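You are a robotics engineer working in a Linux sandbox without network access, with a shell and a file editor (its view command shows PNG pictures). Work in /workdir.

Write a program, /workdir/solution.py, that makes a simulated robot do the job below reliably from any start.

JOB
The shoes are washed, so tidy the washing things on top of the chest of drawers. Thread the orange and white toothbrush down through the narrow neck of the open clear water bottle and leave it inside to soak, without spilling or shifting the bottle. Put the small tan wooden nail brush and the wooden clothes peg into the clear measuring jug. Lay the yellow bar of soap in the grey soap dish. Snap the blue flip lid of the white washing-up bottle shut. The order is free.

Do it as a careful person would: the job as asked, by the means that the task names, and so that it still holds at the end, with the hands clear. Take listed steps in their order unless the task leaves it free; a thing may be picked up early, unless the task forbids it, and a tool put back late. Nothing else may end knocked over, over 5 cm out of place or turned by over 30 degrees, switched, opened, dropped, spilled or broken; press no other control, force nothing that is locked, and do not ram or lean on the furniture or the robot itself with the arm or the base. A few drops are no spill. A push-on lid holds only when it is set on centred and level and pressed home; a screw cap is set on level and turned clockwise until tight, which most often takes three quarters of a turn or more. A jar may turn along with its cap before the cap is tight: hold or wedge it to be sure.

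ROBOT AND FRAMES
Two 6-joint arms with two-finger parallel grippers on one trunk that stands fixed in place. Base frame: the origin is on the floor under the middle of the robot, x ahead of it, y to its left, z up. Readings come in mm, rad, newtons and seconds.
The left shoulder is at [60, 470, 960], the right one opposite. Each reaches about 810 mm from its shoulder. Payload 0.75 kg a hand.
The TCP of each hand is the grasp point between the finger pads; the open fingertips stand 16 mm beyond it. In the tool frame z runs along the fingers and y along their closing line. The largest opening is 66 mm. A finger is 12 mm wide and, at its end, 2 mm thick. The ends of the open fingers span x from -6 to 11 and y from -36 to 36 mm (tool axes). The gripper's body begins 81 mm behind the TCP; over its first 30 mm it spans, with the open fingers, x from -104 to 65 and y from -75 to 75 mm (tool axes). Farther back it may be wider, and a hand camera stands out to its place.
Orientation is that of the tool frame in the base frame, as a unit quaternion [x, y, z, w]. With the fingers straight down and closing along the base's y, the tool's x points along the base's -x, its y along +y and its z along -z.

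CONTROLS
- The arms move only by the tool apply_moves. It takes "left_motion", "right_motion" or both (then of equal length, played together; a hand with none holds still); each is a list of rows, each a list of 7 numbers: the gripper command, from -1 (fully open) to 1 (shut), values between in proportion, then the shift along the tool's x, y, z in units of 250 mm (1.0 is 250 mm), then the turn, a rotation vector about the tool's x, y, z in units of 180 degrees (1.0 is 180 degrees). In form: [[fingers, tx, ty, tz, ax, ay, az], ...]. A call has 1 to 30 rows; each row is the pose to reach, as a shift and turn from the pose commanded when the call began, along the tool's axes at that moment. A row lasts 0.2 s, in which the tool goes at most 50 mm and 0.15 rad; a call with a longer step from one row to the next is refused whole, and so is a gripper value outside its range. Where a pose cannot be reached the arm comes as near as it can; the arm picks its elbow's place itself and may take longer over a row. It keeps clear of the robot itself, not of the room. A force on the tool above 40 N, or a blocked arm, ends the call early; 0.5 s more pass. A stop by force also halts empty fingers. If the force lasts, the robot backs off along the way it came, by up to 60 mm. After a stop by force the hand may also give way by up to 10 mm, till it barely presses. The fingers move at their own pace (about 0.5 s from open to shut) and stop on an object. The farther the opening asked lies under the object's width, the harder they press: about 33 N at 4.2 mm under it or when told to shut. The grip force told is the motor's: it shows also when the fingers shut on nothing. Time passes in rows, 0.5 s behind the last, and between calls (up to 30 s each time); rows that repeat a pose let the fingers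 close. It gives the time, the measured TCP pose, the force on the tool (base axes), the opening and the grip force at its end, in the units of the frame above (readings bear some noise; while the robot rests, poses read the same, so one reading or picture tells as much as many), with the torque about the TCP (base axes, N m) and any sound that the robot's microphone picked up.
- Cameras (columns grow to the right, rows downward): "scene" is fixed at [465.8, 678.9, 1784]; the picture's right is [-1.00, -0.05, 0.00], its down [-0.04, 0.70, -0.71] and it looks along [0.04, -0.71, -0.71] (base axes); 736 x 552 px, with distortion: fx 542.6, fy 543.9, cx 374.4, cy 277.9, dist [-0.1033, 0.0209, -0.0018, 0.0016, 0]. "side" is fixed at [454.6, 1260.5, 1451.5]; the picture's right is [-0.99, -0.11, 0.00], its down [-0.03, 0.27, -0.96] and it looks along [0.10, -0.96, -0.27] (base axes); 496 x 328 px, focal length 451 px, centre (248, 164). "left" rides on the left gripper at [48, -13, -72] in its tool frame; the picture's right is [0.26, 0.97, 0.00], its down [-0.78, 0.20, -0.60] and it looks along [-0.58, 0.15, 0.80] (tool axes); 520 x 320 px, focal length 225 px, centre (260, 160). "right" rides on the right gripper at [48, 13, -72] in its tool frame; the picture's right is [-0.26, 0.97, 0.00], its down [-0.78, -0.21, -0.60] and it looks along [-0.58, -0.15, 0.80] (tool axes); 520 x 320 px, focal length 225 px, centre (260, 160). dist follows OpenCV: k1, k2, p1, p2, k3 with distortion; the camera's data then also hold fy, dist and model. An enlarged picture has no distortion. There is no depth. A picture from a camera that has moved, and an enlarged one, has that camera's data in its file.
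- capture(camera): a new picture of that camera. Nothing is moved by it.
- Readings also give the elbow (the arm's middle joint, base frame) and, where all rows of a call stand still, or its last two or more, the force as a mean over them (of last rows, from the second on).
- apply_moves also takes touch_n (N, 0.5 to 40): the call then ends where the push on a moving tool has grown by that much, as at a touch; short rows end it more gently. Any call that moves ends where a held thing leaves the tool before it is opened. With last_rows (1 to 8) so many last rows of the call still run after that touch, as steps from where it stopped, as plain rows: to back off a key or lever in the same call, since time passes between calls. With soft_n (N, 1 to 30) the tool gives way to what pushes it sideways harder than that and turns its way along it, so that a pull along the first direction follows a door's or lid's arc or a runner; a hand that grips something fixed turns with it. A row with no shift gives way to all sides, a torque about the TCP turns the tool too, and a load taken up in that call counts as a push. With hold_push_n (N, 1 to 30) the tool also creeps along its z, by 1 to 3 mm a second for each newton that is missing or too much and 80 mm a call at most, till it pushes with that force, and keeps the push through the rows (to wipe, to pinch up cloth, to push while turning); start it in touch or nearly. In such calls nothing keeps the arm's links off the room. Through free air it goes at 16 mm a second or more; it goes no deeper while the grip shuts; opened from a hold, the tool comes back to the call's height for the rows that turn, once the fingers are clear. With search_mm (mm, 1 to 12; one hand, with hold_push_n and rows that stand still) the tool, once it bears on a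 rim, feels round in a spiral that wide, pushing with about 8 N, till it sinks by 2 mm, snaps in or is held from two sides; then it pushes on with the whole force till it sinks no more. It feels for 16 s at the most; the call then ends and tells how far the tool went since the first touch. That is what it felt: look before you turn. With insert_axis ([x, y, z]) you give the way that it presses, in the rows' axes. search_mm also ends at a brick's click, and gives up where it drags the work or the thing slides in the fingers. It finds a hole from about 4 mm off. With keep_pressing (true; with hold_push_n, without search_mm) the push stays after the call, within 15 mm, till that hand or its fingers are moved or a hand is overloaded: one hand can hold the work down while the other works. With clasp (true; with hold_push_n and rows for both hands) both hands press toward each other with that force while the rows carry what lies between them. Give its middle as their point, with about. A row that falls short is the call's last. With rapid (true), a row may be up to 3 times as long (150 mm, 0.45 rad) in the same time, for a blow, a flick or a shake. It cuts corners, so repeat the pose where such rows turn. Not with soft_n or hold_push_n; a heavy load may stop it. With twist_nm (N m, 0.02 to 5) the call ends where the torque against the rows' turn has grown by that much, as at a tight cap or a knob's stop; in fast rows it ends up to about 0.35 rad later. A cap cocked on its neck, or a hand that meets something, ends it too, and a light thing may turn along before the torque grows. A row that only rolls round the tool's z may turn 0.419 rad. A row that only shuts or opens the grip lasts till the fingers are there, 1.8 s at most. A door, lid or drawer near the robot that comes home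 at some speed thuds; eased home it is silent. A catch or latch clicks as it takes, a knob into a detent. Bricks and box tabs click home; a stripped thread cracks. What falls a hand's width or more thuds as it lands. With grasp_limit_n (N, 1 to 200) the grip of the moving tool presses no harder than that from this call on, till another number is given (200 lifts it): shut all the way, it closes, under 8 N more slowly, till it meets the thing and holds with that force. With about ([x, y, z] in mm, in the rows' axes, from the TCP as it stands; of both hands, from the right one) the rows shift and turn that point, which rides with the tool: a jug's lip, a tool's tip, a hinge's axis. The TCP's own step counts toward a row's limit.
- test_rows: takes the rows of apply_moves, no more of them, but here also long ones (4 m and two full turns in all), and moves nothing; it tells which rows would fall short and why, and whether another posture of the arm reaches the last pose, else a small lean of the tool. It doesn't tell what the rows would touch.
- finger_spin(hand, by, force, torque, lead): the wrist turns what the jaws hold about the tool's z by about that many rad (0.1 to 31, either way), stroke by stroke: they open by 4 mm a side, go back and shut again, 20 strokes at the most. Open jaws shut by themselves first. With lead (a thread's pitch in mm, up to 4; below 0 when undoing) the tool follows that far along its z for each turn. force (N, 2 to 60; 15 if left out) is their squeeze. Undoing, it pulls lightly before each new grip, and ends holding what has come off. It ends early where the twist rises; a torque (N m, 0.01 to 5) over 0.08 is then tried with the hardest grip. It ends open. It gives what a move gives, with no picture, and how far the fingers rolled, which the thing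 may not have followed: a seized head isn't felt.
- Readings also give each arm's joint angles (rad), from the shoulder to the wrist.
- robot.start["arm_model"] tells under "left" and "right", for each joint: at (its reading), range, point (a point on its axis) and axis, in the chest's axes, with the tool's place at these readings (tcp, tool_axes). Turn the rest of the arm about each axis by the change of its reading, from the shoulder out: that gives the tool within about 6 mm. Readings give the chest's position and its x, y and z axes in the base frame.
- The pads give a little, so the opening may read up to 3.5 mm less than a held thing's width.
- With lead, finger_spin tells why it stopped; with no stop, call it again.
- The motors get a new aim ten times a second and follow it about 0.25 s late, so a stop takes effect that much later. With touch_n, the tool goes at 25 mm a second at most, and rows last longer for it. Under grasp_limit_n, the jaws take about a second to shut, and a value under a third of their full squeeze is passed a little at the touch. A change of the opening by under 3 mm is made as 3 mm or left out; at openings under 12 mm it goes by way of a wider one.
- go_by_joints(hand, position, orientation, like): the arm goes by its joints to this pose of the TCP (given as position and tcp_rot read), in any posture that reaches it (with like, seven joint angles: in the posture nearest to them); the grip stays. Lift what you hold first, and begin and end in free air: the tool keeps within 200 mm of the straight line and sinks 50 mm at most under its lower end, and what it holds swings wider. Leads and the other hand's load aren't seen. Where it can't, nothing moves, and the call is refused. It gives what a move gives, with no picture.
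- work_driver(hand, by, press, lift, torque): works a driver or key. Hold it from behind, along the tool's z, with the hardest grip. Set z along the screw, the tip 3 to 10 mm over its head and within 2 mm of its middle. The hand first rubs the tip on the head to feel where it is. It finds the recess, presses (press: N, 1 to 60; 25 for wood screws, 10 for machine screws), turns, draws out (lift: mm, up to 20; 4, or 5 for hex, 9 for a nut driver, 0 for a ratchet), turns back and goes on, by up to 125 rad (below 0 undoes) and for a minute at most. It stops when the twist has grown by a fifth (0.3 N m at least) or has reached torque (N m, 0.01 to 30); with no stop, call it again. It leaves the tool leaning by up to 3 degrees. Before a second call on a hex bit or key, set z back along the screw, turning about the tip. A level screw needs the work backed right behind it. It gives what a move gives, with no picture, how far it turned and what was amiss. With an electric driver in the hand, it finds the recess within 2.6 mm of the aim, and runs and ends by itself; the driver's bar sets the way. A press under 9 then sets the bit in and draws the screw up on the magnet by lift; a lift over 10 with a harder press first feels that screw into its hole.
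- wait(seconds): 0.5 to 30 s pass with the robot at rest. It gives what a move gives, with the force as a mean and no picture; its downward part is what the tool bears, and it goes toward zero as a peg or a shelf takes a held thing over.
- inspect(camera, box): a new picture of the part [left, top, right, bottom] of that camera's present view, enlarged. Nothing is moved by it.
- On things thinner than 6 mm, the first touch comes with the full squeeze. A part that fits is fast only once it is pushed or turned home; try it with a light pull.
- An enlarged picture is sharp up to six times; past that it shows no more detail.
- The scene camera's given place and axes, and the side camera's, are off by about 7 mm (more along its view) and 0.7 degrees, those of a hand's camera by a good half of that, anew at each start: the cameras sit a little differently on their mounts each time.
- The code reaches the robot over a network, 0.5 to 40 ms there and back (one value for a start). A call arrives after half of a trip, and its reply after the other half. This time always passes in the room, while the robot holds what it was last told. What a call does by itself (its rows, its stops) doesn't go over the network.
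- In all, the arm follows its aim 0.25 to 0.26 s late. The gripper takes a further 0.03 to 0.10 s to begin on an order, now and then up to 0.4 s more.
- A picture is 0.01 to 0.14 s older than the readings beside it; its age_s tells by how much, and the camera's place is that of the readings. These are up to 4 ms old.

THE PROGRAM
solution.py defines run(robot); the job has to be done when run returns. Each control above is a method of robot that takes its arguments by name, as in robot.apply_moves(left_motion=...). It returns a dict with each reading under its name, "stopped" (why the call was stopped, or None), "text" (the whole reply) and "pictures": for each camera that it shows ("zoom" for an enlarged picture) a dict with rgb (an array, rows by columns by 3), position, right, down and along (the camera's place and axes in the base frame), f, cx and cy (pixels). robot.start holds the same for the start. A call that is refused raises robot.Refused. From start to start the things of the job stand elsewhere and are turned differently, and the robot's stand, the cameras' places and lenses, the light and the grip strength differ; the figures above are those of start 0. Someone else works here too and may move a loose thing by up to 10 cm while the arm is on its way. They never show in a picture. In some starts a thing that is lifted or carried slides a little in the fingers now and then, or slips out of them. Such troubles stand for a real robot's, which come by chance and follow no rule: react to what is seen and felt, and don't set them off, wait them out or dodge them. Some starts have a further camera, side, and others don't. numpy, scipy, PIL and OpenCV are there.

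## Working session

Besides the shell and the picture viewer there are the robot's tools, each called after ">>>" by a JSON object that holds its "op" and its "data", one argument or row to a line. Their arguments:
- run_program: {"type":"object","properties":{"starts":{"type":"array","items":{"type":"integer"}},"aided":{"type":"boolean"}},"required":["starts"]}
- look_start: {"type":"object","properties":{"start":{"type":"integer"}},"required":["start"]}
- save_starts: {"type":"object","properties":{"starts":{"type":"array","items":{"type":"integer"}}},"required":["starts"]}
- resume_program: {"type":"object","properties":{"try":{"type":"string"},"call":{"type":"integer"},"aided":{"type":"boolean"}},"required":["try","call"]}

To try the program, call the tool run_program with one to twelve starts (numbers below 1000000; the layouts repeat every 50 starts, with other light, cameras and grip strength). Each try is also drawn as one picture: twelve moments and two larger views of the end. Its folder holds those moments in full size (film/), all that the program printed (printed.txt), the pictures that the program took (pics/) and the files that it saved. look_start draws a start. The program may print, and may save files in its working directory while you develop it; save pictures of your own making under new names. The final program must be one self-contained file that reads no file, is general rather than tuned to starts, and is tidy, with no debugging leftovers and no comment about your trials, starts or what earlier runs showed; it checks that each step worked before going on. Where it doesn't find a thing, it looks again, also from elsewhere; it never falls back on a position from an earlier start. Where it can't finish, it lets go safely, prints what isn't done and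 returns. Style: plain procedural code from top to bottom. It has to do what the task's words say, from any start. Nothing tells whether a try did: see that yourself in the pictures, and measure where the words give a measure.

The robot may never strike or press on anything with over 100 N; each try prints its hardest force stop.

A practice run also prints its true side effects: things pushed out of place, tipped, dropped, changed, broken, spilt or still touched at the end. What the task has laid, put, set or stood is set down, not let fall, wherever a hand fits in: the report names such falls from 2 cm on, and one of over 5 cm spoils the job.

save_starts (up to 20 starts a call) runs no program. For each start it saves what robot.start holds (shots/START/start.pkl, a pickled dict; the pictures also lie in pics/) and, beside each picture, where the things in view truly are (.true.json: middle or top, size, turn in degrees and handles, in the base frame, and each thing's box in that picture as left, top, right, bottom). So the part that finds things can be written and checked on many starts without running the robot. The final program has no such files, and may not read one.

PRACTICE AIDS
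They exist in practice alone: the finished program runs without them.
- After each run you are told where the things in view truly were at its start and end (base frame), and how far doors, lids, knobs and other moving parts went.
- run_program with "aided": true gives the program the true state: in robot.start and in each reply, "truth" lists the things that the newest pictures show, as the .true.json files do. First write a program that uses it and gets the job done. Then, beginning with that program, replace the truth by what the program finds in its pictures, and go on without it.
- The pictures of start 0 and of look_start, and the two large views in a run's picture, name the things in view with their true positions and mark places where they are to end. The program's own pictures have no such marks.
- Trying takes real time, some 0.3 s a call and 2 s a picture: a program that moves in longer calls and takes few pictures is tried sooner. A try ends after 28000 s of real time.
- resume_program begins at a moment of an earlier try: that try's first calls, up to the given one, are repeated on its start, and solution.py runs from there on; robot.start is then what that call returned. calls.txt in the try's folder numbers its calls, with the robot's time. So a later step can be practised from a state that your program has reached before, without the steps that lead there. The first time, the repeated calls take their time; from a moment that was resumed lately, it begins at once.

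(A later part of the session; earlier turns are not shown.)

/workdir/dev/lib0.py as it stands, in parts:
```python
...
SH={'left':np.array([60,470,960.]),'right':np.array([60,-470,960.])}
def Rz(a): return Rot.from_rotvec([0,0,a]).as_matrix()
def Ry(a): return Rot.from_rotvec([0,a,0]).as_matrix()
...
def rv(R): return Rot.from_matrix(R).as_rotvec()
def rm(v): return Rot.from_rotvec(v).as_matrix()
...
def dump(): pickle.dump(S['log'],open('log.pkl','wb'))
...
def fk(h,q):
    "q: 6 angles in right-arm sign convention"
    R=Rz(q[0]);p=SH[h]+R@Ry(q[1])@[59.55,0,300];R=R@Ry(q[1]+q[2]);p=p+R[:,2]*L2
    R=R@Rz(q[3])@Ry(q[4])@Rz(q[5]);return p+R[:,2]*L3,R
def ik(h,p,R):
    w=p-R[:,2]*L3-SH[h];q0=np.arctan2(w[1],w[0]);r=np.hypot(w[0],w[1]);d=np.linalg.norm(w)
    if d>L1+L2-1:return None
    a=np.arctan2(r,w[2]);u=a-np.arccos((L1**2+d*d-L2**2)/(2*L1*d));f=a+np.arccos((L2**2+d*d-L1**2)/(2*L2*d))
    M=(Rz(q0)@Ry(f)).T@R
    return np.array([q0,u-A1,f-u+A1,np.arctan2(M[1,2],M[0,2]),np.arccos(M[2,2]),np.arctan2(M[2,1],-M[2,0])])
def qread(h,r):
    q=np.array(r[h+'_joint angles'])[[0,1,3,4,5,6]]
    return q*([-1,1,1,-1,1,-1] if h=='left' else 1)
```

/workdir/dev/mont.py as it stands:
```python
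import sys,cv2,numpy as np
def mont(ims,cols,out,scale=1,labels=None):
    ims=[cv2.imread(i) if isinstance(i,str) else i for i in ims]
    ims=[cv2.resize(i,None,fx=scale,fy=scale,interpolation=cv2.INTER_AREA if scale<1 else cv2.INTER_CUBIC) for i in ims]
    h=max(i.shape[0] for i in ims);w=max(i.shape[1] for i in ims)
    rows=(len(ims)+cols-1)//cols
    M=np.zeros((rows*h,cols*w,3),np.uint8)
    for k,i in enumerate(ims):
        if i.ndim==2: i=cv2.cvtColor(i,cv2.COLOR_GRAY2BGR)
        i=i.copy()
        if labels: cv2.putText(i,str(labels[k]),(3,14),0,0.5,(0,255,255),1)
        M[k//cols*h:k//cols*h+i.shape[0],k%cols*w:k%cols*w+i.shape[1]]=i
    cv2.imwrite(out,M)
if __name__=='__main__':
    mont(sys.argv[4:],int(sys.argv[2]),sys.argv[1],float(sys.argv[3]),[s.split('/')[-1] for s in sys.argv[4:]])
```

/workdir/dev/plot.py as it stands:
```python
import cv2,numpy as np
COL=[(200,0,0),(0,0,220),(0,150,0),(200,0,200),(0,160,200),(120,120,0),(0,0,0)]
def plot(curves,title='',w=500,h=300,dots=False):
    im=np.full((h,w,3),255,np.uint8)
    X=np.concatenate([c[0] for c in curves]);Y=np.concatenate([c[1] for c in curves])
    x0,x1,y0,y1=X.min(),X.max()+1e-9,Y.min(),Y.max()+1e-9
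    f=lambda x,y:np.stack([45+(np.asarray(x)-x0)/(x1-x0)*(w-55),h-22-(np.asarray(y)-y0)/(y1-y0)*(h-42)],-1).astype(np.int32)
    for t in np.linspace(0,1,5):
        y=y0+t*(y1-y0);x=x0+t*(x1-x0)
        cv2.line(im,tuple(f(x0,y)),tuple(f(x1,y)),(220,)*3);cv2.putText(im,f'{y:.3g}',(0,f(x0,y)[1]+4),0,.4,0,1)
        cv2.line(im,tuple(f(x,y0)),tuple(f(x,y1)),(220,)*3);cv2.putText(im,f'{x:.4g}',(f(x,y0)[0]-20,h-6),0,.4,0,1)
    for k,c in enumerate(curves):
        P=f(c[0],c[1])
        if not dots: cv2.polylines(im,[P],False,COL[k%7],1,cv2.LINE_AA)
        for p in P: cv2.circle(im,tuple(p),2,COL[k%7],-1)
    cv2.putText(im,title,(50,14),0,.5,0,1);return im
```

View /workdir/v/a.png

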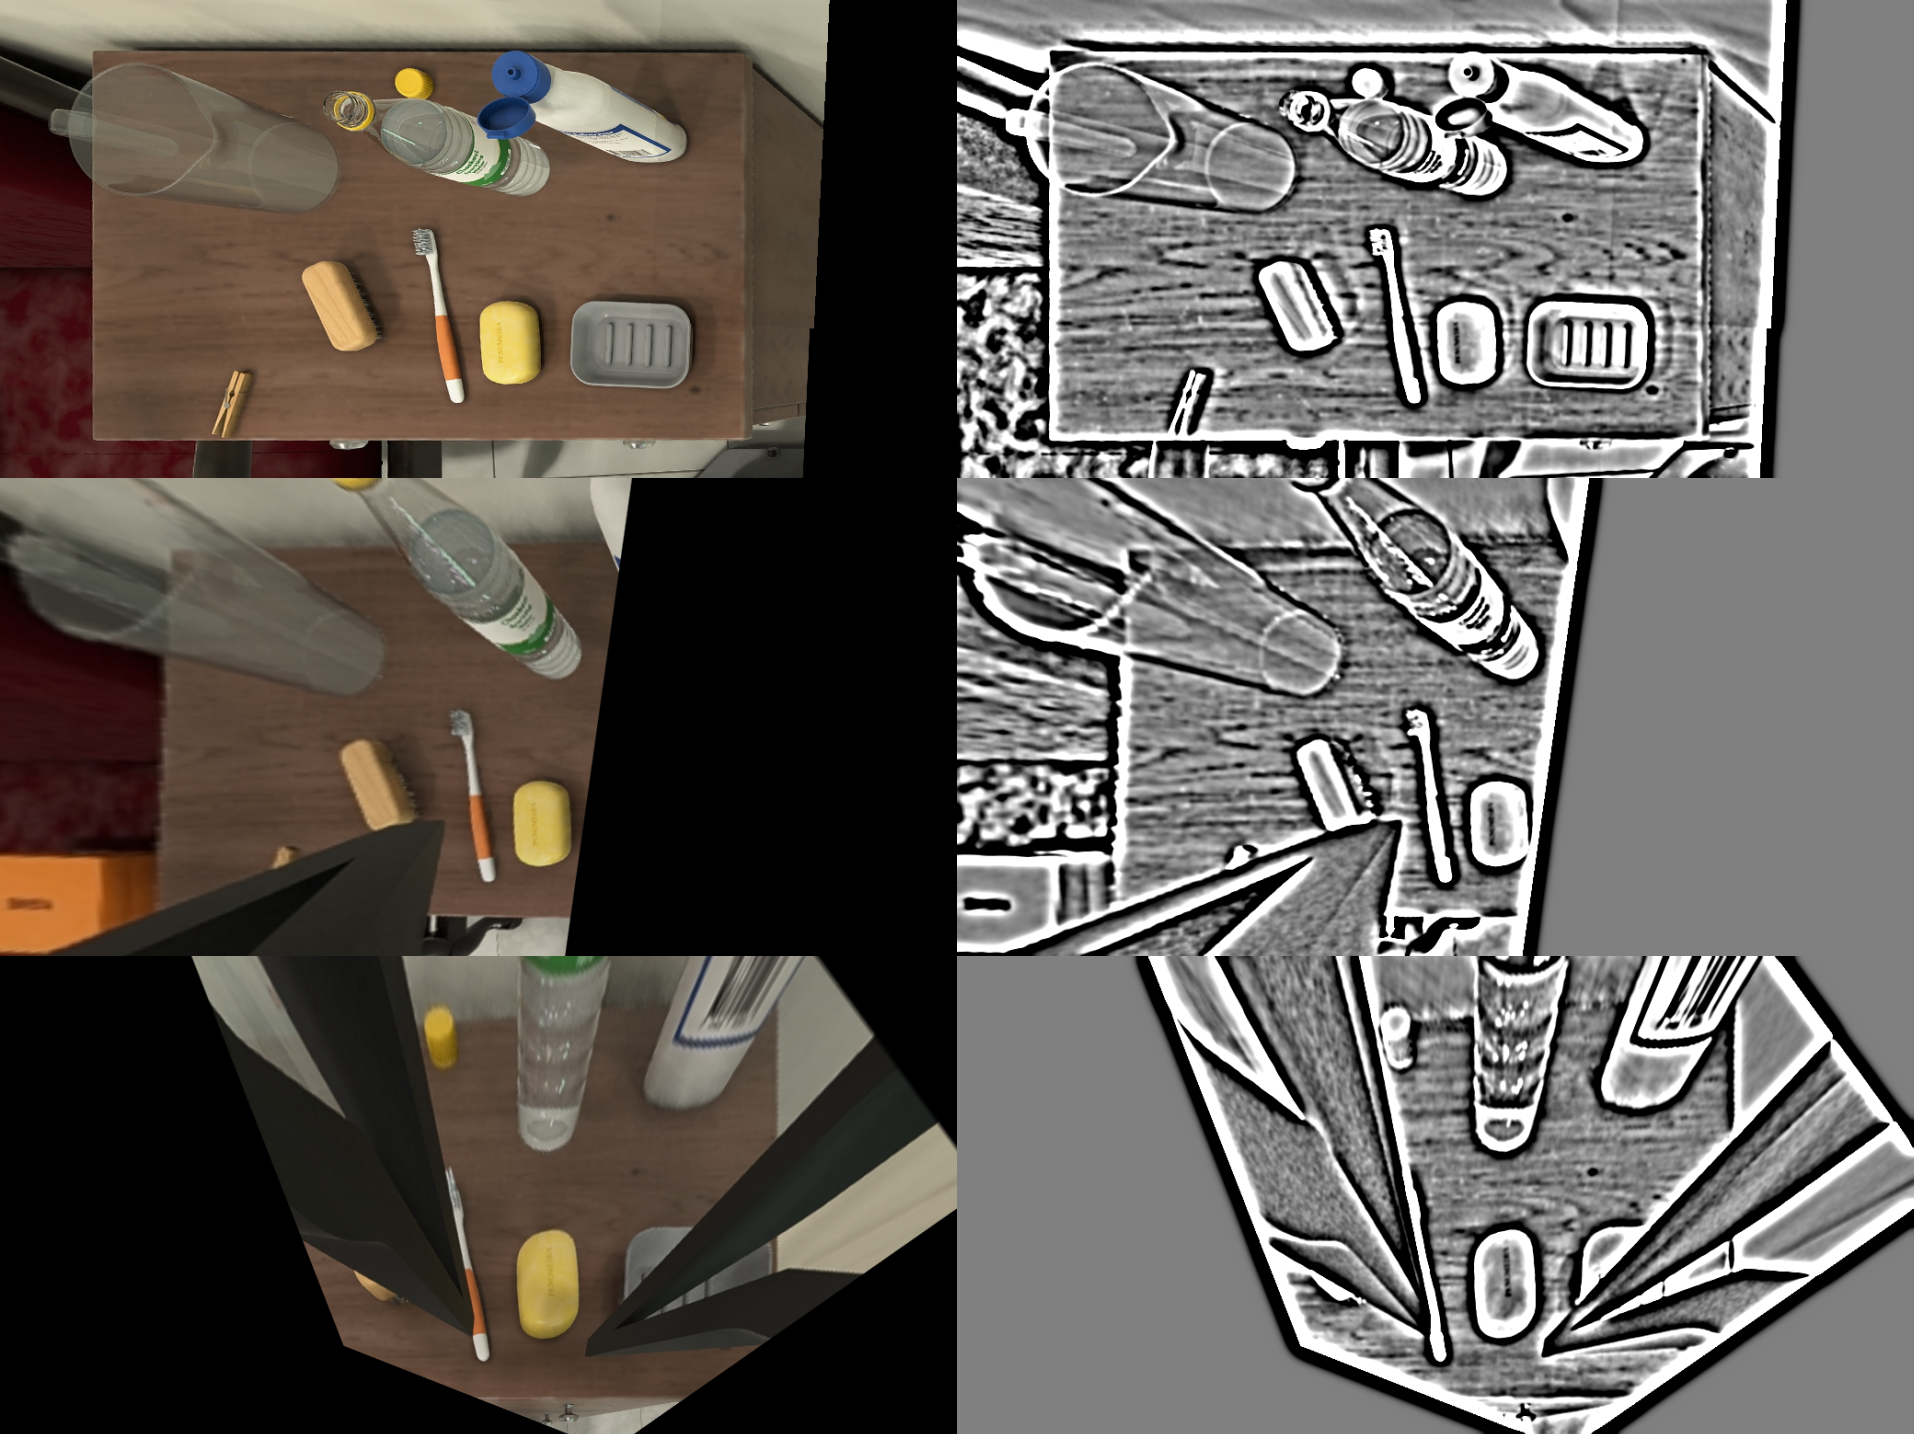

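```bash
cd /workdir; cat > dev/loc.py <<'E'
import sys,glob,time;sys.path.insert(0,'dev')
from lib0 import *
from mont import mont
from scipy.optimize import least_squares
TOP=860.
def view(p): return dict(p=np.array(p['position'],float),R=Rot.from_matrix(np.array([p['right'],p['down'],p['along']]).T).as_matrix(),K=np.array([[p['f'],0,p['cx']-.5],[0,p['f'],p['cy']-.5],[0,0,1]]),rgb=p['rgb'])
X0,Y0,NX,NY=280.,-560.,540,1060   # map: column = y, row = x
def planeH(v,res=1.,p=None,R=None):
    p=v['p'] if p is None else p;R=v['R'] if R is None else R
    return v['K']@R.T@np.array([[0,res,X0-p[0]],[res,0,Y0-p[1]],[0,0,TOP-p[2]]])
def warp(im,H,size):
    o=cv2.warpPerspective(im,H,size,flags=cv2.INTER_LINEAR|cv2.WARP_INVERSE_MAP)
    d=H[2,0]*np.arange(size[0])[None]+H[2,1]*np.arange(size[1])[:,None]+H[2,2]
    o[d<10]=0
    return o
def chroma(rgb,s=1.2):
    l=np.log(cv2.GaussianBlur(rgb.astype(np.float32),(0,0),s)+2)
    return l.mean(2),l[...,0]-l[...,1],l[...,1]-l[...,2]
def woodmask(rgb,where):
    g,a,b=chroma(rgb)
    m=where&(a>.17)&(a<.55)&(b>0)&(b<.45)&(g>3)
    if m.sum()<200:return np.zeros(m.shape,bool)
    a0,b0,g0=np.median(a[m]),np.median(b[m]),np.median(g[m])
    m=(abs(a-a0)<.075)&(abs(b-b0)<.11)&(g-g0<.4)&(g-g0>-.6)
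    m=cv2.morphologyEx(m.astype(np.uint8),cv2.MORPH_CLOSE,np.ones((3,3)))
    return cv2.erode(m,np.ones((5,5)))>0
def ground(v,p=None,R=None):
    h,w=v['rgb'].shape[:2];u,vv=np.meshgrid(np.arange(w),np.arange(h))
    d=np.stack([u,vv,np.ones_like(u)],-1)@(v['R']@np.linalg.inv(v['K'])).T
    d/=np.linalg.norm(d,axis=2,keepdims=True)
    t=(TOP-v['p'][2])/np.minimum(d[...,2],-1e-3)
    return v['p']+d*t[...,None],d
def prep(v):
    X,d=ground(v)
    m=woodmask(v['rgb'],(X[...,0]>340)&(X[...,0]<720)&(abs(X[...,1]+30)<330))&(d[...,2]<-.35)
    g=np.log(v['rgb'].astype(np.float32)@np.float32([.4,.4,.2])+2)
    v['gm']=np.dstack([g*m,m]).astype(np.float32)
def band(gm,s1,s2):
    a=cv2.GaussianBlur(gm,(0,0),s1);b=cv2.GaussianBlur(gm,(0,0),s2)
    m=a[...,1]>.85
    return np.clip(a[...,0]/np.maximum(a[...,1],1e-3)-b[...,0]/np.maximum(b[...,1],1e-3),-.08,.08)*m,m
def build_map(vs):
    acc={}
    for v in vs:
        prep(v);gm=warp(cv2.GaussianBlur(v['gm'],(0,0),.6),planeH(v),(NY,NX))
        for k,s in(('fine',(1.3,5)),('mid',(2.5,9))):
            t,m=band(gm,*s);acc[k]=acc.get(k,0)+np.dstack([t,m])
    return {k:((a[...,0]/np.maximum(a[...,1],1)).astype(np.float32),a[...,1]>0) for k,a in acc.items()}
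def coarse(v,M,piv,span,step=3.):
    res=3;ref=M['mid'][0][::res,::res];size=ref.shape[::-1];F=np.fft.rfft2(ref,(216,384));best=[]
    gm=cv2.GaussianBlur(v['gm'],(0,0),1.)
    n=int(round(span/step));r=10
    for w in np.stack(np.meshgrid(*[np.arange(-n,n+1)]*3),-1).reshape(-1,3):
        if np.linalg.norm(w)>n+.5:continue
        D=rm(np.radians(w*step));R=D@v['R'];p=piv+D@(v['p']-piv)
        t,m=band(warp(gm,planeH(v,res,p,R),size),.8,3)
        c=np.fft.irfft2(F*np.conj(np.fft.rfft2(t,(216,384))))
        c=np.roll(c,(r,r),(0,1))[:2*r+1,:2*r+1]/np.sqrt((t*t).sum()*(ref[m]**2).sum()+1e-9)
        i,j=np.unravel_index(c.argmax(),c.shape)
        best.append((c[i,j],p+[(i-r)*res,(j-r)*res,0],R))
    best.sort(key=lambda b:-b[0]);return best
def hit(p,R,d):
    d=d@R.T;return p[:2]+d[:,:2]*((TOP-p[2])/d[:,2:])
def refine(v,M,p,R):
    C=20
    yy,xx=np.meshgrid(Y0+np.arange(NY,dtype=np.float32),X0+np.arange(NX,dtype=np.float32))
    cs=lambda a:cv2.resize(a.astype(np.float32),(NY//C,NX//C),interpolation=cv2.INTER_AREA)
    for k,s,n in(('mid',(2.5,9),5),('fine',(1.3,5),4)):
        ref,rmask=M[k];gx,gy=np.gradient(ref)
        for it in range(n):
            t,m=band(warp(v['gm'],planeH(v,1,p,R),(NY,NX)),*s)
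            m=cv2.erode((m&rmask).astype(np.uint8),np.ones((3,3))).astype(np.float32)
            cov=cs(m);tt,rr,trr=cs(t*t*m),cs(ref*ref*m),cs(t*ref*m)
            ncc=trr/np.sqrt(tt*rr+1e-12);ok=cov>.4
            if ok.sum()<8:return None
            gain=cv2.resize(np.sqrt((rr+1e-7)/(tt+1e-7)),(NY,NX),interpolation=cv2.INTER_NEAREST)
            e=(t*gain-ref)*m
            H=np.stack([cs(gx*gx*m),cs(gx*gy*m),cs(gx*gy*m),cs(gy*gy*m)],-1)[ok].reshape(-1,2,2)+np.eye(2)*1e-9
            b=np.stack([cs(gx*e),cs(gy*e)],-1)[ok]
            var=(cs(e*e)/np.maximum(cov,.1))[ok]+2e-5
            X=np.stack([cs(xx*m)[ok],cs(yy*m)[ok]],-1)/cov[ok][:,None]
            d=(np.c_[X,np.full(len(X),TOP)]-p)@R
            Y=X+1.3*np.linalg.solve(H,b[...,None])[...,0]
            W=np.linalg.cholesky(H/var[:,None,None]*C*C/(4*np.pi*s[0]**2)).transpose(0,2,1)
            f=lambda x:np.einsum('nij,nj->ni',W,hit(p+x[:3],rm(x[3:]/200)@R,d)-Y).ravel()
            r0=f(np.zeros(6));J=np.stack([(f(np.eye(6)[i]*1e-3)-r0)*1e3 for i in range(6)],1)
            x=-np.linalg.solve(J.T@J+np.eye(6)*.02,J.T@r0);p=p+x[:3];R=rm(x[3:]/200)@R
    return dict(p=p,R=R,ncc=float(np.median(ncc[ok])),n=int(ok.sum()),d=d,Y=Y,W=W,sd=np.sqrt(np.diag(np.linalg.inv(J.T@J))),last=np.abs(x).max())
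if __name__=='__main__':
  np.set_printoptions(precision=1,suppress=True,linewidth=200)
  for run in sys.argv[1:]:
    L=pickle.load(open(run+'/log.pkl','rb'))
    tiles=[view(e['pic']) for e in L if e['tag']=='tile']
    M=build_map(tiles);out=[]
    for e in L:
        if e['tag']!='cal':continue
        h=e['cam'];v=view(e['pic']);prep(v);t0=time.time()
        P=np.array(e['r'][h+'_position']);q=qread(h,e['r'])
        b=coarse(v,M,P,9);t1=time.time()
        f=refine(v,M,*b[0][1:])
        if f is None: print(h,'none');continue
        D=f['R']@v['R'].T
        print(h[0],f"{b[0][0]:.2f} ncc {f['ncc']:.2f} n{f['n']} sd{f['sd'].max():.2f} l{f['last']:.2f}",'rot',np.degrees(rv(D)),'tcp',f['p']+D@(P-v['p'])-P,'q',q,f'{t1-t0:.1f} {time.time()-t1:.1f}')
        out.append(dict(f,h=h,q=q,P=P,vp=v['p'],vR=v['R'],r=e['r']))
    pickle.dump((tiles[0]['p'],tiles[0]['R'],out),open(run+'/fix.pkl','wb'))
E
python3 dev/loc.py runs/006_start3
```

```text
r 0.66 ncc 0.92 n269 sd0.15 l0.00 rot [ 2.1 -0.2  0.6] tcp [ 0.9 20.1  4.4] q [0.9 0.1 1.2 0.  1.7 0.4] 0.9 0.5
r 0.79 ncc 0.94 n283 sd0.19 l0.29 rot [ 2.5 -0.5  0.9] tcp [-2.9 17.1  0.8] q [ 0.8  0.4  0.6  0.   2.  -0.9] 1.3 0.6
r 0.75 ncc 0.93 n216 sd0.17 l0.01 rot [ 2.3 -1.   0.4] tcp [-1.6 16.6  2.1] q [ 0.6  0.3  0.8  0.2  1.7 -1.1] 1.0 0.6
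r 0.80 ncc 0.92 n225 sd0.18 l0.00 rot [ 2.4 -1.2  0.3] tcp [-1.2 16.6  1.9] q [ 0.6  0.3  0.8  0.2  1.7 -1.1] 1.1 0.5
r 0.78 ncc 0.94 n214 sd0.17 l0.01 rot [ 2.3 -1.1  0.4] tcp [-1.3 16.4  1.7] q [ 0.6  0.3  0.8  0.2  1.6 -1.1] 1.1 0.6
r 0.78 ncc 0.93 n204 sd0.18 l0.00 rot [ 2.3 -1.1  0.4] tcp [-1.4 16.1  2. ] q [ 0.6  0.3  0.8  0.2  1.7 -1.1] 1.1 0.6
r 0.84 ncc 0.91 n67 sd2.22 l0.01 rot [ 2.1 -1.1  0.8] tcp [ 8.8 11.1  1. ] q [0.4 0.4 0.7 0.1 1.9 1.7] 0.9 0.4
r 0.90 ncc 0.93 n158 sd0.36 l0.01 rot [ 2.2 -0.9  0.8] tcp [ 5.4 17.7  1. ] q [0.6 0.4 0.7 0.  2.  0.4] 1.0 0.5
r 0.64 ncc 0.90 n186 sd0.22 l0.00 rot [ 2.1 -1.   0.4] tcp [ 0.5 18.3  2.3] q [ 0.5 -0.3  1.6  0.1  1.6 -0.3] 1.0 0.5
r 0.79 ncc 0.94 n96 sd0.75 l0.01 rot [1.9 0.2 0.9] tcp [ 6.  15.5  2.1] q [ 1.   0.3  0.8 -0.1  1.9  2.4] 1.0 0.4
r 0.70 ncc 0.87 n134 sd0.16 l0.02 rot [1.9 0.1 0. ] tcp [-3.8 19.   0.4] q [ 1.   0.   1.9 -0.2  0.9  0.1] 1.0 0.5
r 0.58 ncc 0.90 n153 sd0.13 l0.00 rot [1.9 0.2 0.1] tcp [ 2.8 21.2  1.6] q [ 1.   0.4  1.3 -0.1  1.2  1.1] 1.1 0.5
r 0.77 ncc 0.94 n190 sd0.11 l0.00 rot [2.4 0.  0.1] tcp [-4.6 17.8 -0.9] q [ 1.   0.4  1.2 -0.   1.5 -0.9] 1.4 0.5
r 0.76 ncc 0.94 n192 sd0.11 l0.00 rot [ 2.4 -0.   0.2] tcp [-4.8 17.8 -0.6] q [ 1.   0.4  1.2 -0.   1.5 -0.9] 0.9 0.6
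r 0.77 ncc 0.94 n185 sd0.11 l0.00 rot [ 2.4 -0.   0.2] tcp [-4.8 17.7 -0.7] q [ 1.   0.4  1.2 -0.   1.5 -0.9] 1.1 0.6
r 0.74 ncc 0.94 n205 sd0.11 l0.00 rot [2.3 0.1 0.2] tcp [-4.9 17.6 -0.9] q [ 1.   0.4  1.2 -0.   1.5 -0.9] 1.1 0.6
r 0.64 ncc 0.91 n160 sd0.14 l0.00 rot [ 2.1 -0.2  0. ] tcp [ 1.4 21.   0.7] q [0.8 0.1 1.7 0.  1.3 0.6] 1.0 0.5
r 0.78 ncc 0.94 n215 sd0.12 l0.00 rot [ 2.2  0.  -0. ] tcp [-3.1 19.6  3. ] q [ 1.   0.3  1.3  0.   1.1 -0.2] 1.0 0.6
r 0.74 ncc 0.92 n172 sd0.15 l0.00 rot [2.1 0.  0.4] tcp [-0.  22.4  0.9] q [ 0.9  0.4  1.  -0.   1.6  0.4] 1.0 0.5
r 0.63 ncc 0.94 n230 sd0.11 l0.00 rot [2.3 0.3 0.4] tcp [-3.5 21.1  0.5] q [ 1.1  0.7  0.8 -0.   1.7 -0.1] 1.1 0.6
l 0.58 ncc 0.78 n173 sd0.40 l0.01 rot [ 1.6  1.9 -1.2] tcp [12.8 28.4  9.2] q [-0.6  0.   1.1 -0.   1.9  2.1] 1.1 0.6
l 0.55 ncc 0.79 n197 sd0.34 l0.01 rot [ 1.7  1.8 -1.2] tcp [ 4.8 30.7  6.1] q [-0.5  0.2  1.1  0.   1.6  1. ] 1.0 0.5
l 0.59 ncc 0.75 n164 sd0.42 l0.08 rot [ 1.7  1.6 -1.3] tcp [ 6.5 29.9  3.8] q [-0.4  0.4  0.7 -0.2  1.7  1.3] 1.0 0.5
l 0.56 ncc 0.79 n155 sd0.41 l0.07 rot [ 1.7  1.6 -1.4] tcp [ 6.5 30.3  3.6] q [-0.4  0.4  0.7 -0.2  1.7  1.3] 0.9 0.5
l 0.55 ncc 0.78 n157 sd0.36 l0.08 rot [ 1.6  1.5 -1.5] tcp [ 6.1 30.2  3.8] q [-0.4  0.4  0.7 -0.2  1.7  1.3] 1.0 0.5
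l 0.56 ncc 0.79 n162 sd0.38 l0.01 rot [ 1.7  1.6 -1.4] tcp [ 6.8 30.5  3.6] q [-0.4  0.4  0.7 -0.2  1.7  1.3] 1.0 0.6
l 0.39 ncc 0.81 n123 sd0.71 l0.56 rot [ 1.8  2.9 -1.4] tcp [ 3.4 24.1  9.3] q [-0.3  0.2  0.9 -0.1  1.7 -0. ] 1.1 0.6
l 0.67 ncc 0.82 n148 sd0.51 l0.01 rot [ 1.5  2.7 -1.2] tcp [ 3.5 23.8 11.1] q [-0.5  0.1  1.2  0.1  1.8 -0.8] 1.1 0.6
l 0.60 ncc 0.79 n197 sd0.38 l0.00 rot [ 2.6  2.3 -1. ] tcp [ 4.1 24.8  8.6] q [-0.7  0.4  0.7 -0.   1.7 -0.4] 1.0 0.6
l 0.63 ncc 0.80 n187 sd0.34 l1.27 rot [ 1.8  1.6 -1.1] tcp [ 7.5 27.2  9.6] q [-0.4  0.1  1.2  0.   1.8  1.9] 1.3 0.5
l 0.52 ncc 0.82 n201 sd0.15 l0.05 rot [ 2.5  1.4 -1.7] tcp [-0.  27.6  5.9] q [-0.8 -0.1  1.9 -0.2  1.  -0.3] 0.9 0.6
l 0.55 ncc 0.77 n108 sd0.23 l0.00 rot [ 2.4  0.7 -1.3] tcp [ 8.8 30.8  4.3] q [-1.   0.4  1.3  0.   1.1  0.8] 1.1 0.6
l 0.67 ncc 0.85 n178 sd0.16 l0.00 rot [ 2.4  1.3 -1.4] tcp [ 4.2 31.7  5.8] q [-0.8 -0.1  1.9  0.   1.1  0.4] 1.1 0.6
l 0.66 ncc 0.86 n184 sd0.17 l0.01 rot [ 2.4  1.3 -1.3] tcp [ 4.  32.1  6. ] q [-0.8 -0.1  1.9  0.   1.1  0.4] 1.0 0.5
l 0.67 ncc 0.87 n186 sd0.15 l0.00 rot [ 2.4  1.4 -1.3] tcp [ 3.8 32.   6.1] q [-0.8 -0.1  1.9  0.   1.1  0.4] 0.7 0.5
l 0.66 ncc 0.85 n189 sd0.16 l0.00 rot [ 2.4  1.4 -1.3] tcp [ 3.9 31.7  6.2] q [-0.8 -0.1  1.9  0.   1.1  0.4] 1.0 0.5
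l 0.58 ncc 0.86 n149 sd0.18 l0.00 rot [ 2.6  1.4 -1.5] tcp [ 0.9 25.3  7.4] q [-0.9  0.2  1.7 -0.   1.1 -0.7] 1.0 0.5
l 0.68 ncc 0.84 n152 sd0.16 l0.00 rot [ 2.9  1.  -1.1] tcp [ 2.4 23.1  6.7] q [-1.   0.4  1.4  0.1  1.1 -1.2] 1.0 0.5
l 0.69 ncc 0.86 n148 sd0.20 l0.00 rot [ 2.8  1.4 -0.9] tcp [ 1.1 23.8  5.9] q [-0.9 -0.   2.   0.2  0.9 -1.1] 0.7 0.5
l 0.50 ncc 0.82 n79 sd0.26 l0.01 rot [ 2.   1.1 -1.7] tcp [ 6.5 30.5  3.1] q [-0.8  0.1  1.9 -0.1  0.8  1. ] 1.0 0.5
```

```bash
cd /workdir; export OMP_NUM_THREADS=1; (python3 dev/loc.py runs/006_start{0,1,2} > /tmp/a.txt &  python3 dev/loc.py runs/006_start{10,47} > /tmp/b.txt; wait); cat /tmp/a.txt /tmp/b.txt | awk '$4<0.7 || $2=="none"' | cut -c1-110; cat > dev/ba.py <<'E'
from loc import *
np.set_printoptions(precision=2,suppress=True,linewidth=200)
def chain(h,q):
    A=[];P=[];R=Rz(q[0]);p=SH[h];A.append(R[:,2]);P.append(p);A.append(R[:,1]);P.append(p)
    p=p+R@Ry(q[1])@[59.55,0,300];A.append(R[:,1]);P.append(p);R=R@Ry(q[1]+q[2]);p=p+R[:,2]*L2;A.append(R[:,2]);P.append(p)
    R=R@Rz(q[3]);A.append(R[:,1]);P.append(p);R=R@Ry(q[4])@Rz(q[5]);A.append(R[:,2]);P.append(p)
    return np.array(A),np.array(P),p+R[:,2]*L3,R
def grav(h,q):
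    A,P,t,R=chain(h,q)
    ms=[(1,.93,P[1]+.72*(P[2]-P[1])),(2,.69,P[2]+.27*(P[3]-P[2])),(3,.51,P[2]+.87*(P[3]-P[2])),(4,.38,P[3]+R[:,2]*40),(5,.85,P[3]+R@[-15,0,110])]
    return np.array([sum(np.cross(c-P[j],[0,0,-9.81*m])@A[j] for k,m,c in ms if k>=j)/1000 for j in range(6)])
def campose(f,x):
    h=f['h'];g=f['g']
    dq=np.radians(x[0:6]+x[6:12]*g+x[12:18]*np.tanh(g/.03))
    p0,R0=f['fk'];p1,R1=fk(h,f['q']+dq)
    B=rm(np.radians(x[27:30]));p1=SH[h]+B@(p1-SH[h])+x[24:27];R1=B@R1
    cp=R0.T@(f['vp']-p0);cR=R0.T@f['vR']
    return p1+R1@(cp+x[18:21]),R1@rm(np.radians(x[21:24]))@cR
def fit(run,sig):
    sp,sR,F=pickle.load(open(run+'/fix.pkl','rb'))
    F=[f for f in F if f['ncc']>.6 and f['n']>40]
    for f in F: f['g']=grav(f['h'],f['q']);f['fk']=fk(f['h'],f['q']);f['ds']=(np.c_[f['Y'],np.full(len(f['Y']),TOP)]-sp)@sR
    sg=np.r_[[6,6,8,.6,.6,.6],sig,sig]+1e-9;n=len(sig)
    # per view: linearise in the scene (6) and the hand camera (6)
    for f in F:
        g=lambda z:np.einsum('nij,nj->ni',f['W'],hit(f['p']+z[6:9],rm(np.radians(z[9:]))@f['R'],f['d'])-hit(sp+z[:3],rm(np.radians(z[3:6]))@sR,f['ds'])).ravel()
        r0=g(np.zeros(12));J=np.stack([(g(np.eye(12)[i]*1e-3)-r0)*1e3 for i in range(12)],1)
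        Q,U=np.linalg.qr(np.c_[J[:,6:],J[:,:6],r0]);f['U']=U
    def delta(f,x):
        p,R=campose(f,x[6:6+n] if f['h']=='right' else x[6+n:]);U=f['U']
        z=np.r_[p-f['p'],np.degrees(rv(R@f['R'].T))]
        return z+np.linalg.solve(U[:6,:6],U[:6,6:12]@x[:6]+U[:6,12])
    for f in F:
        Ui=np.linalg.inv(f['U'][:6,:6]);f['L']=np.linalg.inv(np.linalg.cholesky(Ui@Ui.T+np.diag([.4]*3+[.08]*3)**2))
    def res(u):
        x=u*sg
        return np.concatenate([np.r_[f['L']@delta(f,x),f['U'][6:12,6:12]@x[:6]+f['U'][6:12,12]] for f in F]+[u])
    s=least_squares(res,np.zeros(len(sg)),max_nfev=5);x=s.x*sg
    D=np.array([delta(f,x) for f in F])
    print(run,len(F),'cost %.0f'%s.cost,'rms',np.sqrt((D**2).mean(0)),'scene',x[:6])
    return x,F,D
if __name__=='__main__':
  for name,sig in(('off+mount',[2]*6+[0]*12+[3]*3+[.5]*3+[0]*6),('+base',[2]*6+[0]*12+[3]*3+[.5]*3+[10]*3+[1]*3),('+flex',[2]*6+[.3,.3,.3,1,1,1]+[0]*6+[3]*3+[.5]*3+[0]*6),('all',[2]*6+[.3,.3,.3,1,1,1]+[.3]*6+[3]*3+[.5]*3+[10]*3+[1]*3)):
    print(name)
    for st in(3,0,47):
        x,F,D=fit(f'runs/006_start{st}',sig)
        if name in('all','+flex'):
            for a in(x[6:36],x[36:]):print('   ',*a.reshape(5,6))
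E
cd dev; ln -s ../runs runs; python3 ba.py
```

```text
right none
l 1.09 ncc 0.34 n14 sd7.99 l5.62 rot [ 9.4 -6.8  7.5] tcp [-24.4 -62.3  -4.2] q [-0.6  0.4  0.6  0.2  1.8 -0.9
l 0.39 ncc 0.39 n190 sd0.19 l0.13 rot [ 5.7 -5.6 -0.7] tcp [27.9 -1.5 -0.5] q [-1.1  0.5  1.1  0.   1.5  0.1] 
r 0.71 ncc 0.37 n31 sd3.27 l1.71 rot [-1.4  2.3 -2.7] tcp [ 5.5 35.4 23. ] q [ 0.4  0.2  1.1 -0.2  1.6  0.8] 1
r 0.62 ncc 0.69 n83 sd0.48 l1.28 rot [-0.4 -1.1  0.1] tcp [-13.   22.6   5.4] q [ 0.8 -0.3  2.1  0.3  1.   2.1
right none
l 0.66 ncc 0.54 n163 sd0.25 l0.41 rot [1.7 3.4 2. ] tcp [-8.3  2.8  2.3] q [-0.9  0.1  1.7 -0.1  1.1  0.6] 0.8
l 0.64 ncc 0.56 n163 sd0.25 l0.45 rot [1.3 3.5 1.8] tcp [-8.   5.   2.2] q [-0.9  0.1  1.7 -0.1  1.1  0.6] 1.0
l 0.63 ncc 0.51 n177 sd0.25 l0.42 rot [1.6 3.3 1.8] tcp [-8.7  2.9  2. ] q [-0.9  0.1  1.6 -0.1  1.2  0.6] 1.0
l 0.62 ncc 0.58 n165 sd0.24 l0.34 rot [1.3 3.6 1.8] tcp [-8.7  4.9  2.3] q [-0.9  0.1  1.6 -0.1  1.2  0.6] 1.1
r 0.47 ncc 0.59 n221 sd0.20 l0.76 rot [-0.2 -2.7 -2.6] tcp [12.6 22.8 -0.6] q [ 0.9  0.3  1.4 -0.   1.5  0.2] 
off+mount
runs/006_start3 40 cost 6178 rms [0.65 0.7  0.59 0.12 0.12 0.07] scene [ 6.29  5.19 -3.16 -0.45  0.1   0.94]
runs/006_start0 40 cost 6472 rms [0.46 0.59 0.49 0.09 0.08 0.06] scene [ 8.74 -7.44 -4.52  0.13  0.09 -0.52]
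runs/006_start47 38 cost 5542 rms [0.79 1.14 0.67 0.14 0.14 0.07] scene [-3.96 -4.67 -3.21 -0.44  0.44  0.5 ]
+base
runs/006_start3 40 cost 6126 rms [0.66 0.66 0.49 0.1  0.12 0.05] scene [-0.61  1.39 -4.33 -0.45  0.11  0.37]
runs/006_start0 40 cost 6434 rms [0.49 0.63 0.52 0.09 0.07 0.05] scene [ 2.06 -3.15 -6.75  0.14  0.09 -0.32]
runs/006_start47 38 cost 5476 rms [0.72 0.93 0.61 0.11 0.13 0.05] scene [-7.24 -3.12 -4.94 -0.45  0.43 -0.11]
+flex
runs/006_start3 40 cost 6164 rms [0.66 0.72 0.54 0.12 0.11 0.07] scene [ 6.42  5.88 -3.71 -0.45  0.1   0.96]
    [ 0.52 -0.22  0.51  1.33 -2.01 -0.46] [-0.   -0.    0.01 -0.22  0.01 -0.2 ] [-0.  0.  0.  0.  0. -0.] [-2.47  4.57  2.27  0.17 -0.03 -0.18] [-0. -0. -0. -0. -0. -0.]
    [ 0.87 -0.4   1.81  0.39  2.25  1.16] [ 0.    0.01 -0.26  0.13  0.55 -0.61] [-0.  0.  0.  0.  0.  0.] [ 4.84 -1.16 -5.31 -0.12  0.08  0.08] [0. 0. 0. 0. 0. 0.]
runs/006_start0 40 cost 6459 rms [0.47 0.6  0.47 0.09 0.09 0.06] scene [ 9.94 -9.04 -5.75  0.12  0.09 -0.57]
    [-0.27 -0.08  0.64 -0.34  0.86 -2.82] [-0.   -0.01 -0.05  0.26  0.1  -0.79] [-0. -0. -0. -0. -0. -0.] [-1.6   2.42 -0.3   0.12  0.08 -0.24] [-0. -0. -0. -0.  0.  0.]
    [-1.02  0.53 -0.77  1.55 -0.84 -1.95] [-0.   -0.04  0.15  0.18 -0.37  0.17] [-0. -0. -0.  0. -0.  0.] [-0.7  -2.28 -2.22  0.07  0.39 -0.06] [0. 0. 0. 0. 0. 0.]
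runs/006_start47 38 cost 5529 rms [0.89 1.05 0.62 0.12 0.16 0.07] scene [-5.78 -4.37 -4.49 -0.44  0.44  0.42]
    [ 0.14 -0.2   0.11 -0.46 -0.76  2.94] [-0.    0.    0.05  0.49  0.21 -0.33] [ 0. -0.  0.  0. -0.  0.] [ 1.89  1.41  0.43  0.52 -0.24  0.17] [ 0. -0. -0. -0.  0. -0.]
    [ 0.55  0.5  -0.03 -1.97 -1.16  0.51] [ 0.   -0.04  0.06 -0.22  0.31 -0.12] [ 0. -0. -0.  0.  0. -0.] [ 2.59 -4.49 -5.61  0.63 -0.58  0.13] [0. 0. 0. 0. 0. 0.]
all
runs/006_start3 40 cost 6118 rms [0.67 0.67 0.48 0.11 0.1  0.05] scene [-0.52  1.87 -5.14 -0.45  0.1   0.38]
    [ 0.04 -0.18  0.5   1.32 -1.82 -0.36] [-0.   -0.01 -0.02 -0.53 -0.07  0.03] [-0.   -0.    0.01  0.03 -0.1  -0.03] [-2.59  4.59  1.24  0.17 -0.01 -0.17] [-4.06 -2.03 -1.85 -0.06  0.04  0.01]
    [ 0.14 -1.04  0.73  0.65  2.61  1.08] [ 0.    0.02 -0.07 -0.44  0.17 -0.16] [ 0.   -0.02  0.02  0.01 -0.09 -0.  ] [ 4.7  -1.05 -9.49 -0.2   0.13  0.07] [ 5.51 -3.15 -5.35  0.11  0.59  0.04]
runs/006_start0 40 cost 6412 rms [0.5  0.63 0.62 0.09 0.08 0.05] scene [ 1.74 -3.65 -9.38  0.14  0.09 -0.31]
    [-0.   -0.31  1.48 -0.25  0.95 -2.79] [ 0.   -0.02 -0.21  0.65 -0.26 -0.13] [ 0.   -0.01  0.03 -0.09  0.17 -0.05] [-1.47  2.35 -0.58  0.06  0.05 -0.24] [-1.38  7.4  -2.32 -0.27  0.09 -0.  ]
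    [-0.38  0.17 -0.69  1.29 -0.92 -1.7 ] [-0.   -0.01  0.3   0.12 -0.67  0.1 ] [-0.    0.   -0.02 -0.03 -0.01  0.02] [-1.04 -1.9  -4.57  0.09  0.4  -0.06] [-3.45  2.75 -4.2  -0.12 -0.68 -0.1 ]
runs/006_start47 38 cost 5459 rms [0.81 0.94 0.66 0.13 0.15 0.05] scene [-7.38 -2.39 -7.11 -0.44  0.43 -0.13]
    [-0.41 -0.5   1.58 -0.29 -0.67  2.87] [-0.   -0.01 -0.14 -0.26  0.16 -0.03] [ 0.   -0.01  0.04  0.06 -0.12 -0.02] [ 2.18  1.73 -4.06  0.49 -0.25  0.15] [ 7.56  5.84 -6.22 -0.13 -0.16 -0.1 ]
    [ 0.25  1.33  1.34 -2.04 -1.4   0.77] [-0.   -0.05 -0.12  0.48  0.82  0.  ] [ 0.    0.03  0.03 -0.01 -0.05 -0.  ] [ 2.26 -4.62 -1.52  0.63 -0.51  0.15] [12.94  0.81  3.9  -0.47 -0.91  0.06]
```

```bash
cd /workdir/dev; cat > chk.py <<'E'
from ba import *
for st in (3,0,10,47):
  sp,sR,F=pickle.load(open(f'runs/006_start{st}/fix.pkl','rb'))
  for h in SH:
    o=[]
    for f in F:
        if f['h']!=h or f['n']<120 or f['ncc']<.7:continue
        uv=f['d'][:,:2]/f['d'][:,2:]
        def g(z):
            u=uv*(1+z[8]*(uv**2).sum(1,keepdims=True)) if len(z)>8 else uv
            d=np.c_[u,np.ones(len(u))]@(np.eye(3)+np.r_[z[:8],0].reshape(3,3)).T
            return np.einsum('nij,nj->ni',f['W'],hit(f['p'],f['R'],d)-f['Y']).ravel()
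        a=least_squares(g,np.zeros(8));b=least_squares(g,np.zeros(9))
        o.append([(g(np.zeros(8))**2).mean(),a.cost/len(uv),b.cost/len(uv),b.x[8]*100])
    print(st,h,np.median(o,0),np.std(o,0))
# stiffness
D=[]
for run,h in [('006_start0','right'),('006_start1','left'),('006_start3','left'),('006_start3','right'),('006_start10','left'),('006_start47','right')]:
    J=[j for j in pickle.load(open(f'runs/{run}/J.pkl','rb')) if j[0]==h];rows=[];qp=None
    for _,p,R,r in J:
        q=qread(h,r);c=ik(h,p,R);A,P,t,_=chain(h,q)
        tau=(np.cross(A,t-P)/1000)@r[h+'_wrist_force']+A@r[h+'_torque']
        if qp is not None: rows.append(np.stack([(q-c)*1000,tau,grav(h,q),(q-qp)*1000]))
        qp=q
    X=np.array(rows);D.append(X);o=''
    for j in range(5):
        a=np.linalg.lstsq(np.c_[X[:,1,j],X[:,2,j],np.ones(len(X))],X[:,0,j],rcond=None)[0];o+=f' |{a}'
    print(run,h,o)
for X in D+[np.concatenate(D)]:
  o=''
  for j in (1,2):
    for s in(1,-1):
        m=X[:,3,j]*s>8;A=np.c_[X[m,2,j],np.ones(m.sum())];a=np.linalg.lstsq(A,X[m,0,j],rcond=None)[0];o+=f' j{j}{s:+d} {a} sd{(A@a-X[m,0,j]).std():.1f}'
  print(o)
X=np.concatenate(D)
from plot import *
mont([plot([(X[X[:,3,j]*s>8,2,j],X[X[:,3,j]*s>8,k,j]) for s in(1,-1)],f'j{j} {k}',400,260,dots=True) for k in(0,1) for j in(1,2,4)],3,'../v/a.png')
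E
python3 chk.py
```

```text
3 left [0.99 0.86 0.85 0.12] [0.12 0.09 0.09 0.34]
3 right [1.1  0.88 0.88 0.07] [0.12 0.08 0.08 0.26]
0 left [0.84 0.83 0.83 0.02] [0.1  0.09 0.09 0.3 ]
0 right [0.87 0.84 0.84 0.05] [0.07 0.07 0.07 0.17]
10 left [ 0.78  0.72  0.72 -0.05] [0.38 0.38 0.24 0.78]
10 right [0.93 0.77 0.77 0.03] [0.08 0.04 0.04 0.2 ]
47 left [1.84 0.75 0.72 0.44] [0.69 0.26 0.23 0.37]
47 right [ 1.41  0.89  0.88 -0.09] [0.14 0.07 0.07 0.21]
006_start0 right  |[3.71 0.   2.34] |[-0.69  0.81  6.54] |[  1.22   6.89 -33.16] |[ 4.68  4.63 -9.85] |[ 0.41 17.96 -1.52]
006_start1 left  |[ 4.17  0.   -5.05] |[ 0.13 -1.07 18.82] |[  1.66   5.93 -32.25] |[-2.5   3.27 10.59] |[ 0.19  8.64 -1.7 ]
006_start3 left  |[ 2.79  0.   -2.8 ] |[-0.31  1.95 -0.62] |[   1.03   27.37 -153.11] |[8.64 3.88 7.95] |[ 0.15 16.19 -0.34]
006_start3 right  |[2.24 0.   3.01] |[ 0.35  1.94 -0.25] |[  1.3   17.44 -95.08] |[ 4.67  0.85 -8.41] |[-0.31 27.13 -1.61]
006_start10 left  |[ 4.25  0.   -3.74] |[-1.09  0.55  6.16] |[  1.68   4.91 -30.8 ] |[ 2.88 21.06  8.28] |[-0.34 26.04 -3.5 ]
006_start47 right  |[5.72 0.   2.87] |[ 0.79 -0.35 15.38] |[  1.28  16.45 -90.58] |[-0.65 24.78 -7.83] |[0.33 6.51 0.77]
 j1+1 [  1.34 -16.79] sd4.0 j1-1 [ 2.32 10.23] sd4.3 j2+1 [ 0.72 -6.12] sd9.3 j2-1 [  25.98 -128.07] sd5.5
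 j1+1 [  1.51 -16.52] sd3.8 j1-1 [3.64 2.37] sd2.7 j2+1 [-17.73  93.3 ] sd6.2 j2-1 [ 10.55 -48.64] sd6.8
 j1+1 [  1.28 -10.95] sd4.9 j1-1 [ 3.23 -0.61] sd12.8 j2+1 [  8.52 -53.43] sd7.3 j2-1 [  27.89 -150.39] sd8.8
 j1+1 [  1.5  -16.78] sd3.1 j1-1 [2.92 5.01] sd3.2 j2+1 [  8.07 -50.52] sd6.2 j2-1 [ 12.74 -61.55] sd7.0
 j1+1 [  1.96 -16.47] sd1.7 j1-1 [2.95 0.27] sd11.0 j2+1 [ 10.05 -64.42] sd4.8 j2-1 [ 2.83 -8.23] sd5.4
 j1+1 [  1.85 -17.15] sd5.2 j1-1 [3.4  4.13] sd2.0 j2+1 [  5.33 -38.51] sd4.6 j2-1 [ 15.42 -79.38] sd7.3
 j1+1 [  1.35 -13.85] sd4.5 j1-1 [3.1  3.45] sd7.9 j2+1 [  1.75 -16.03] sd7.5 j2-1 [ 14.83 -74.01] sd8.2
```

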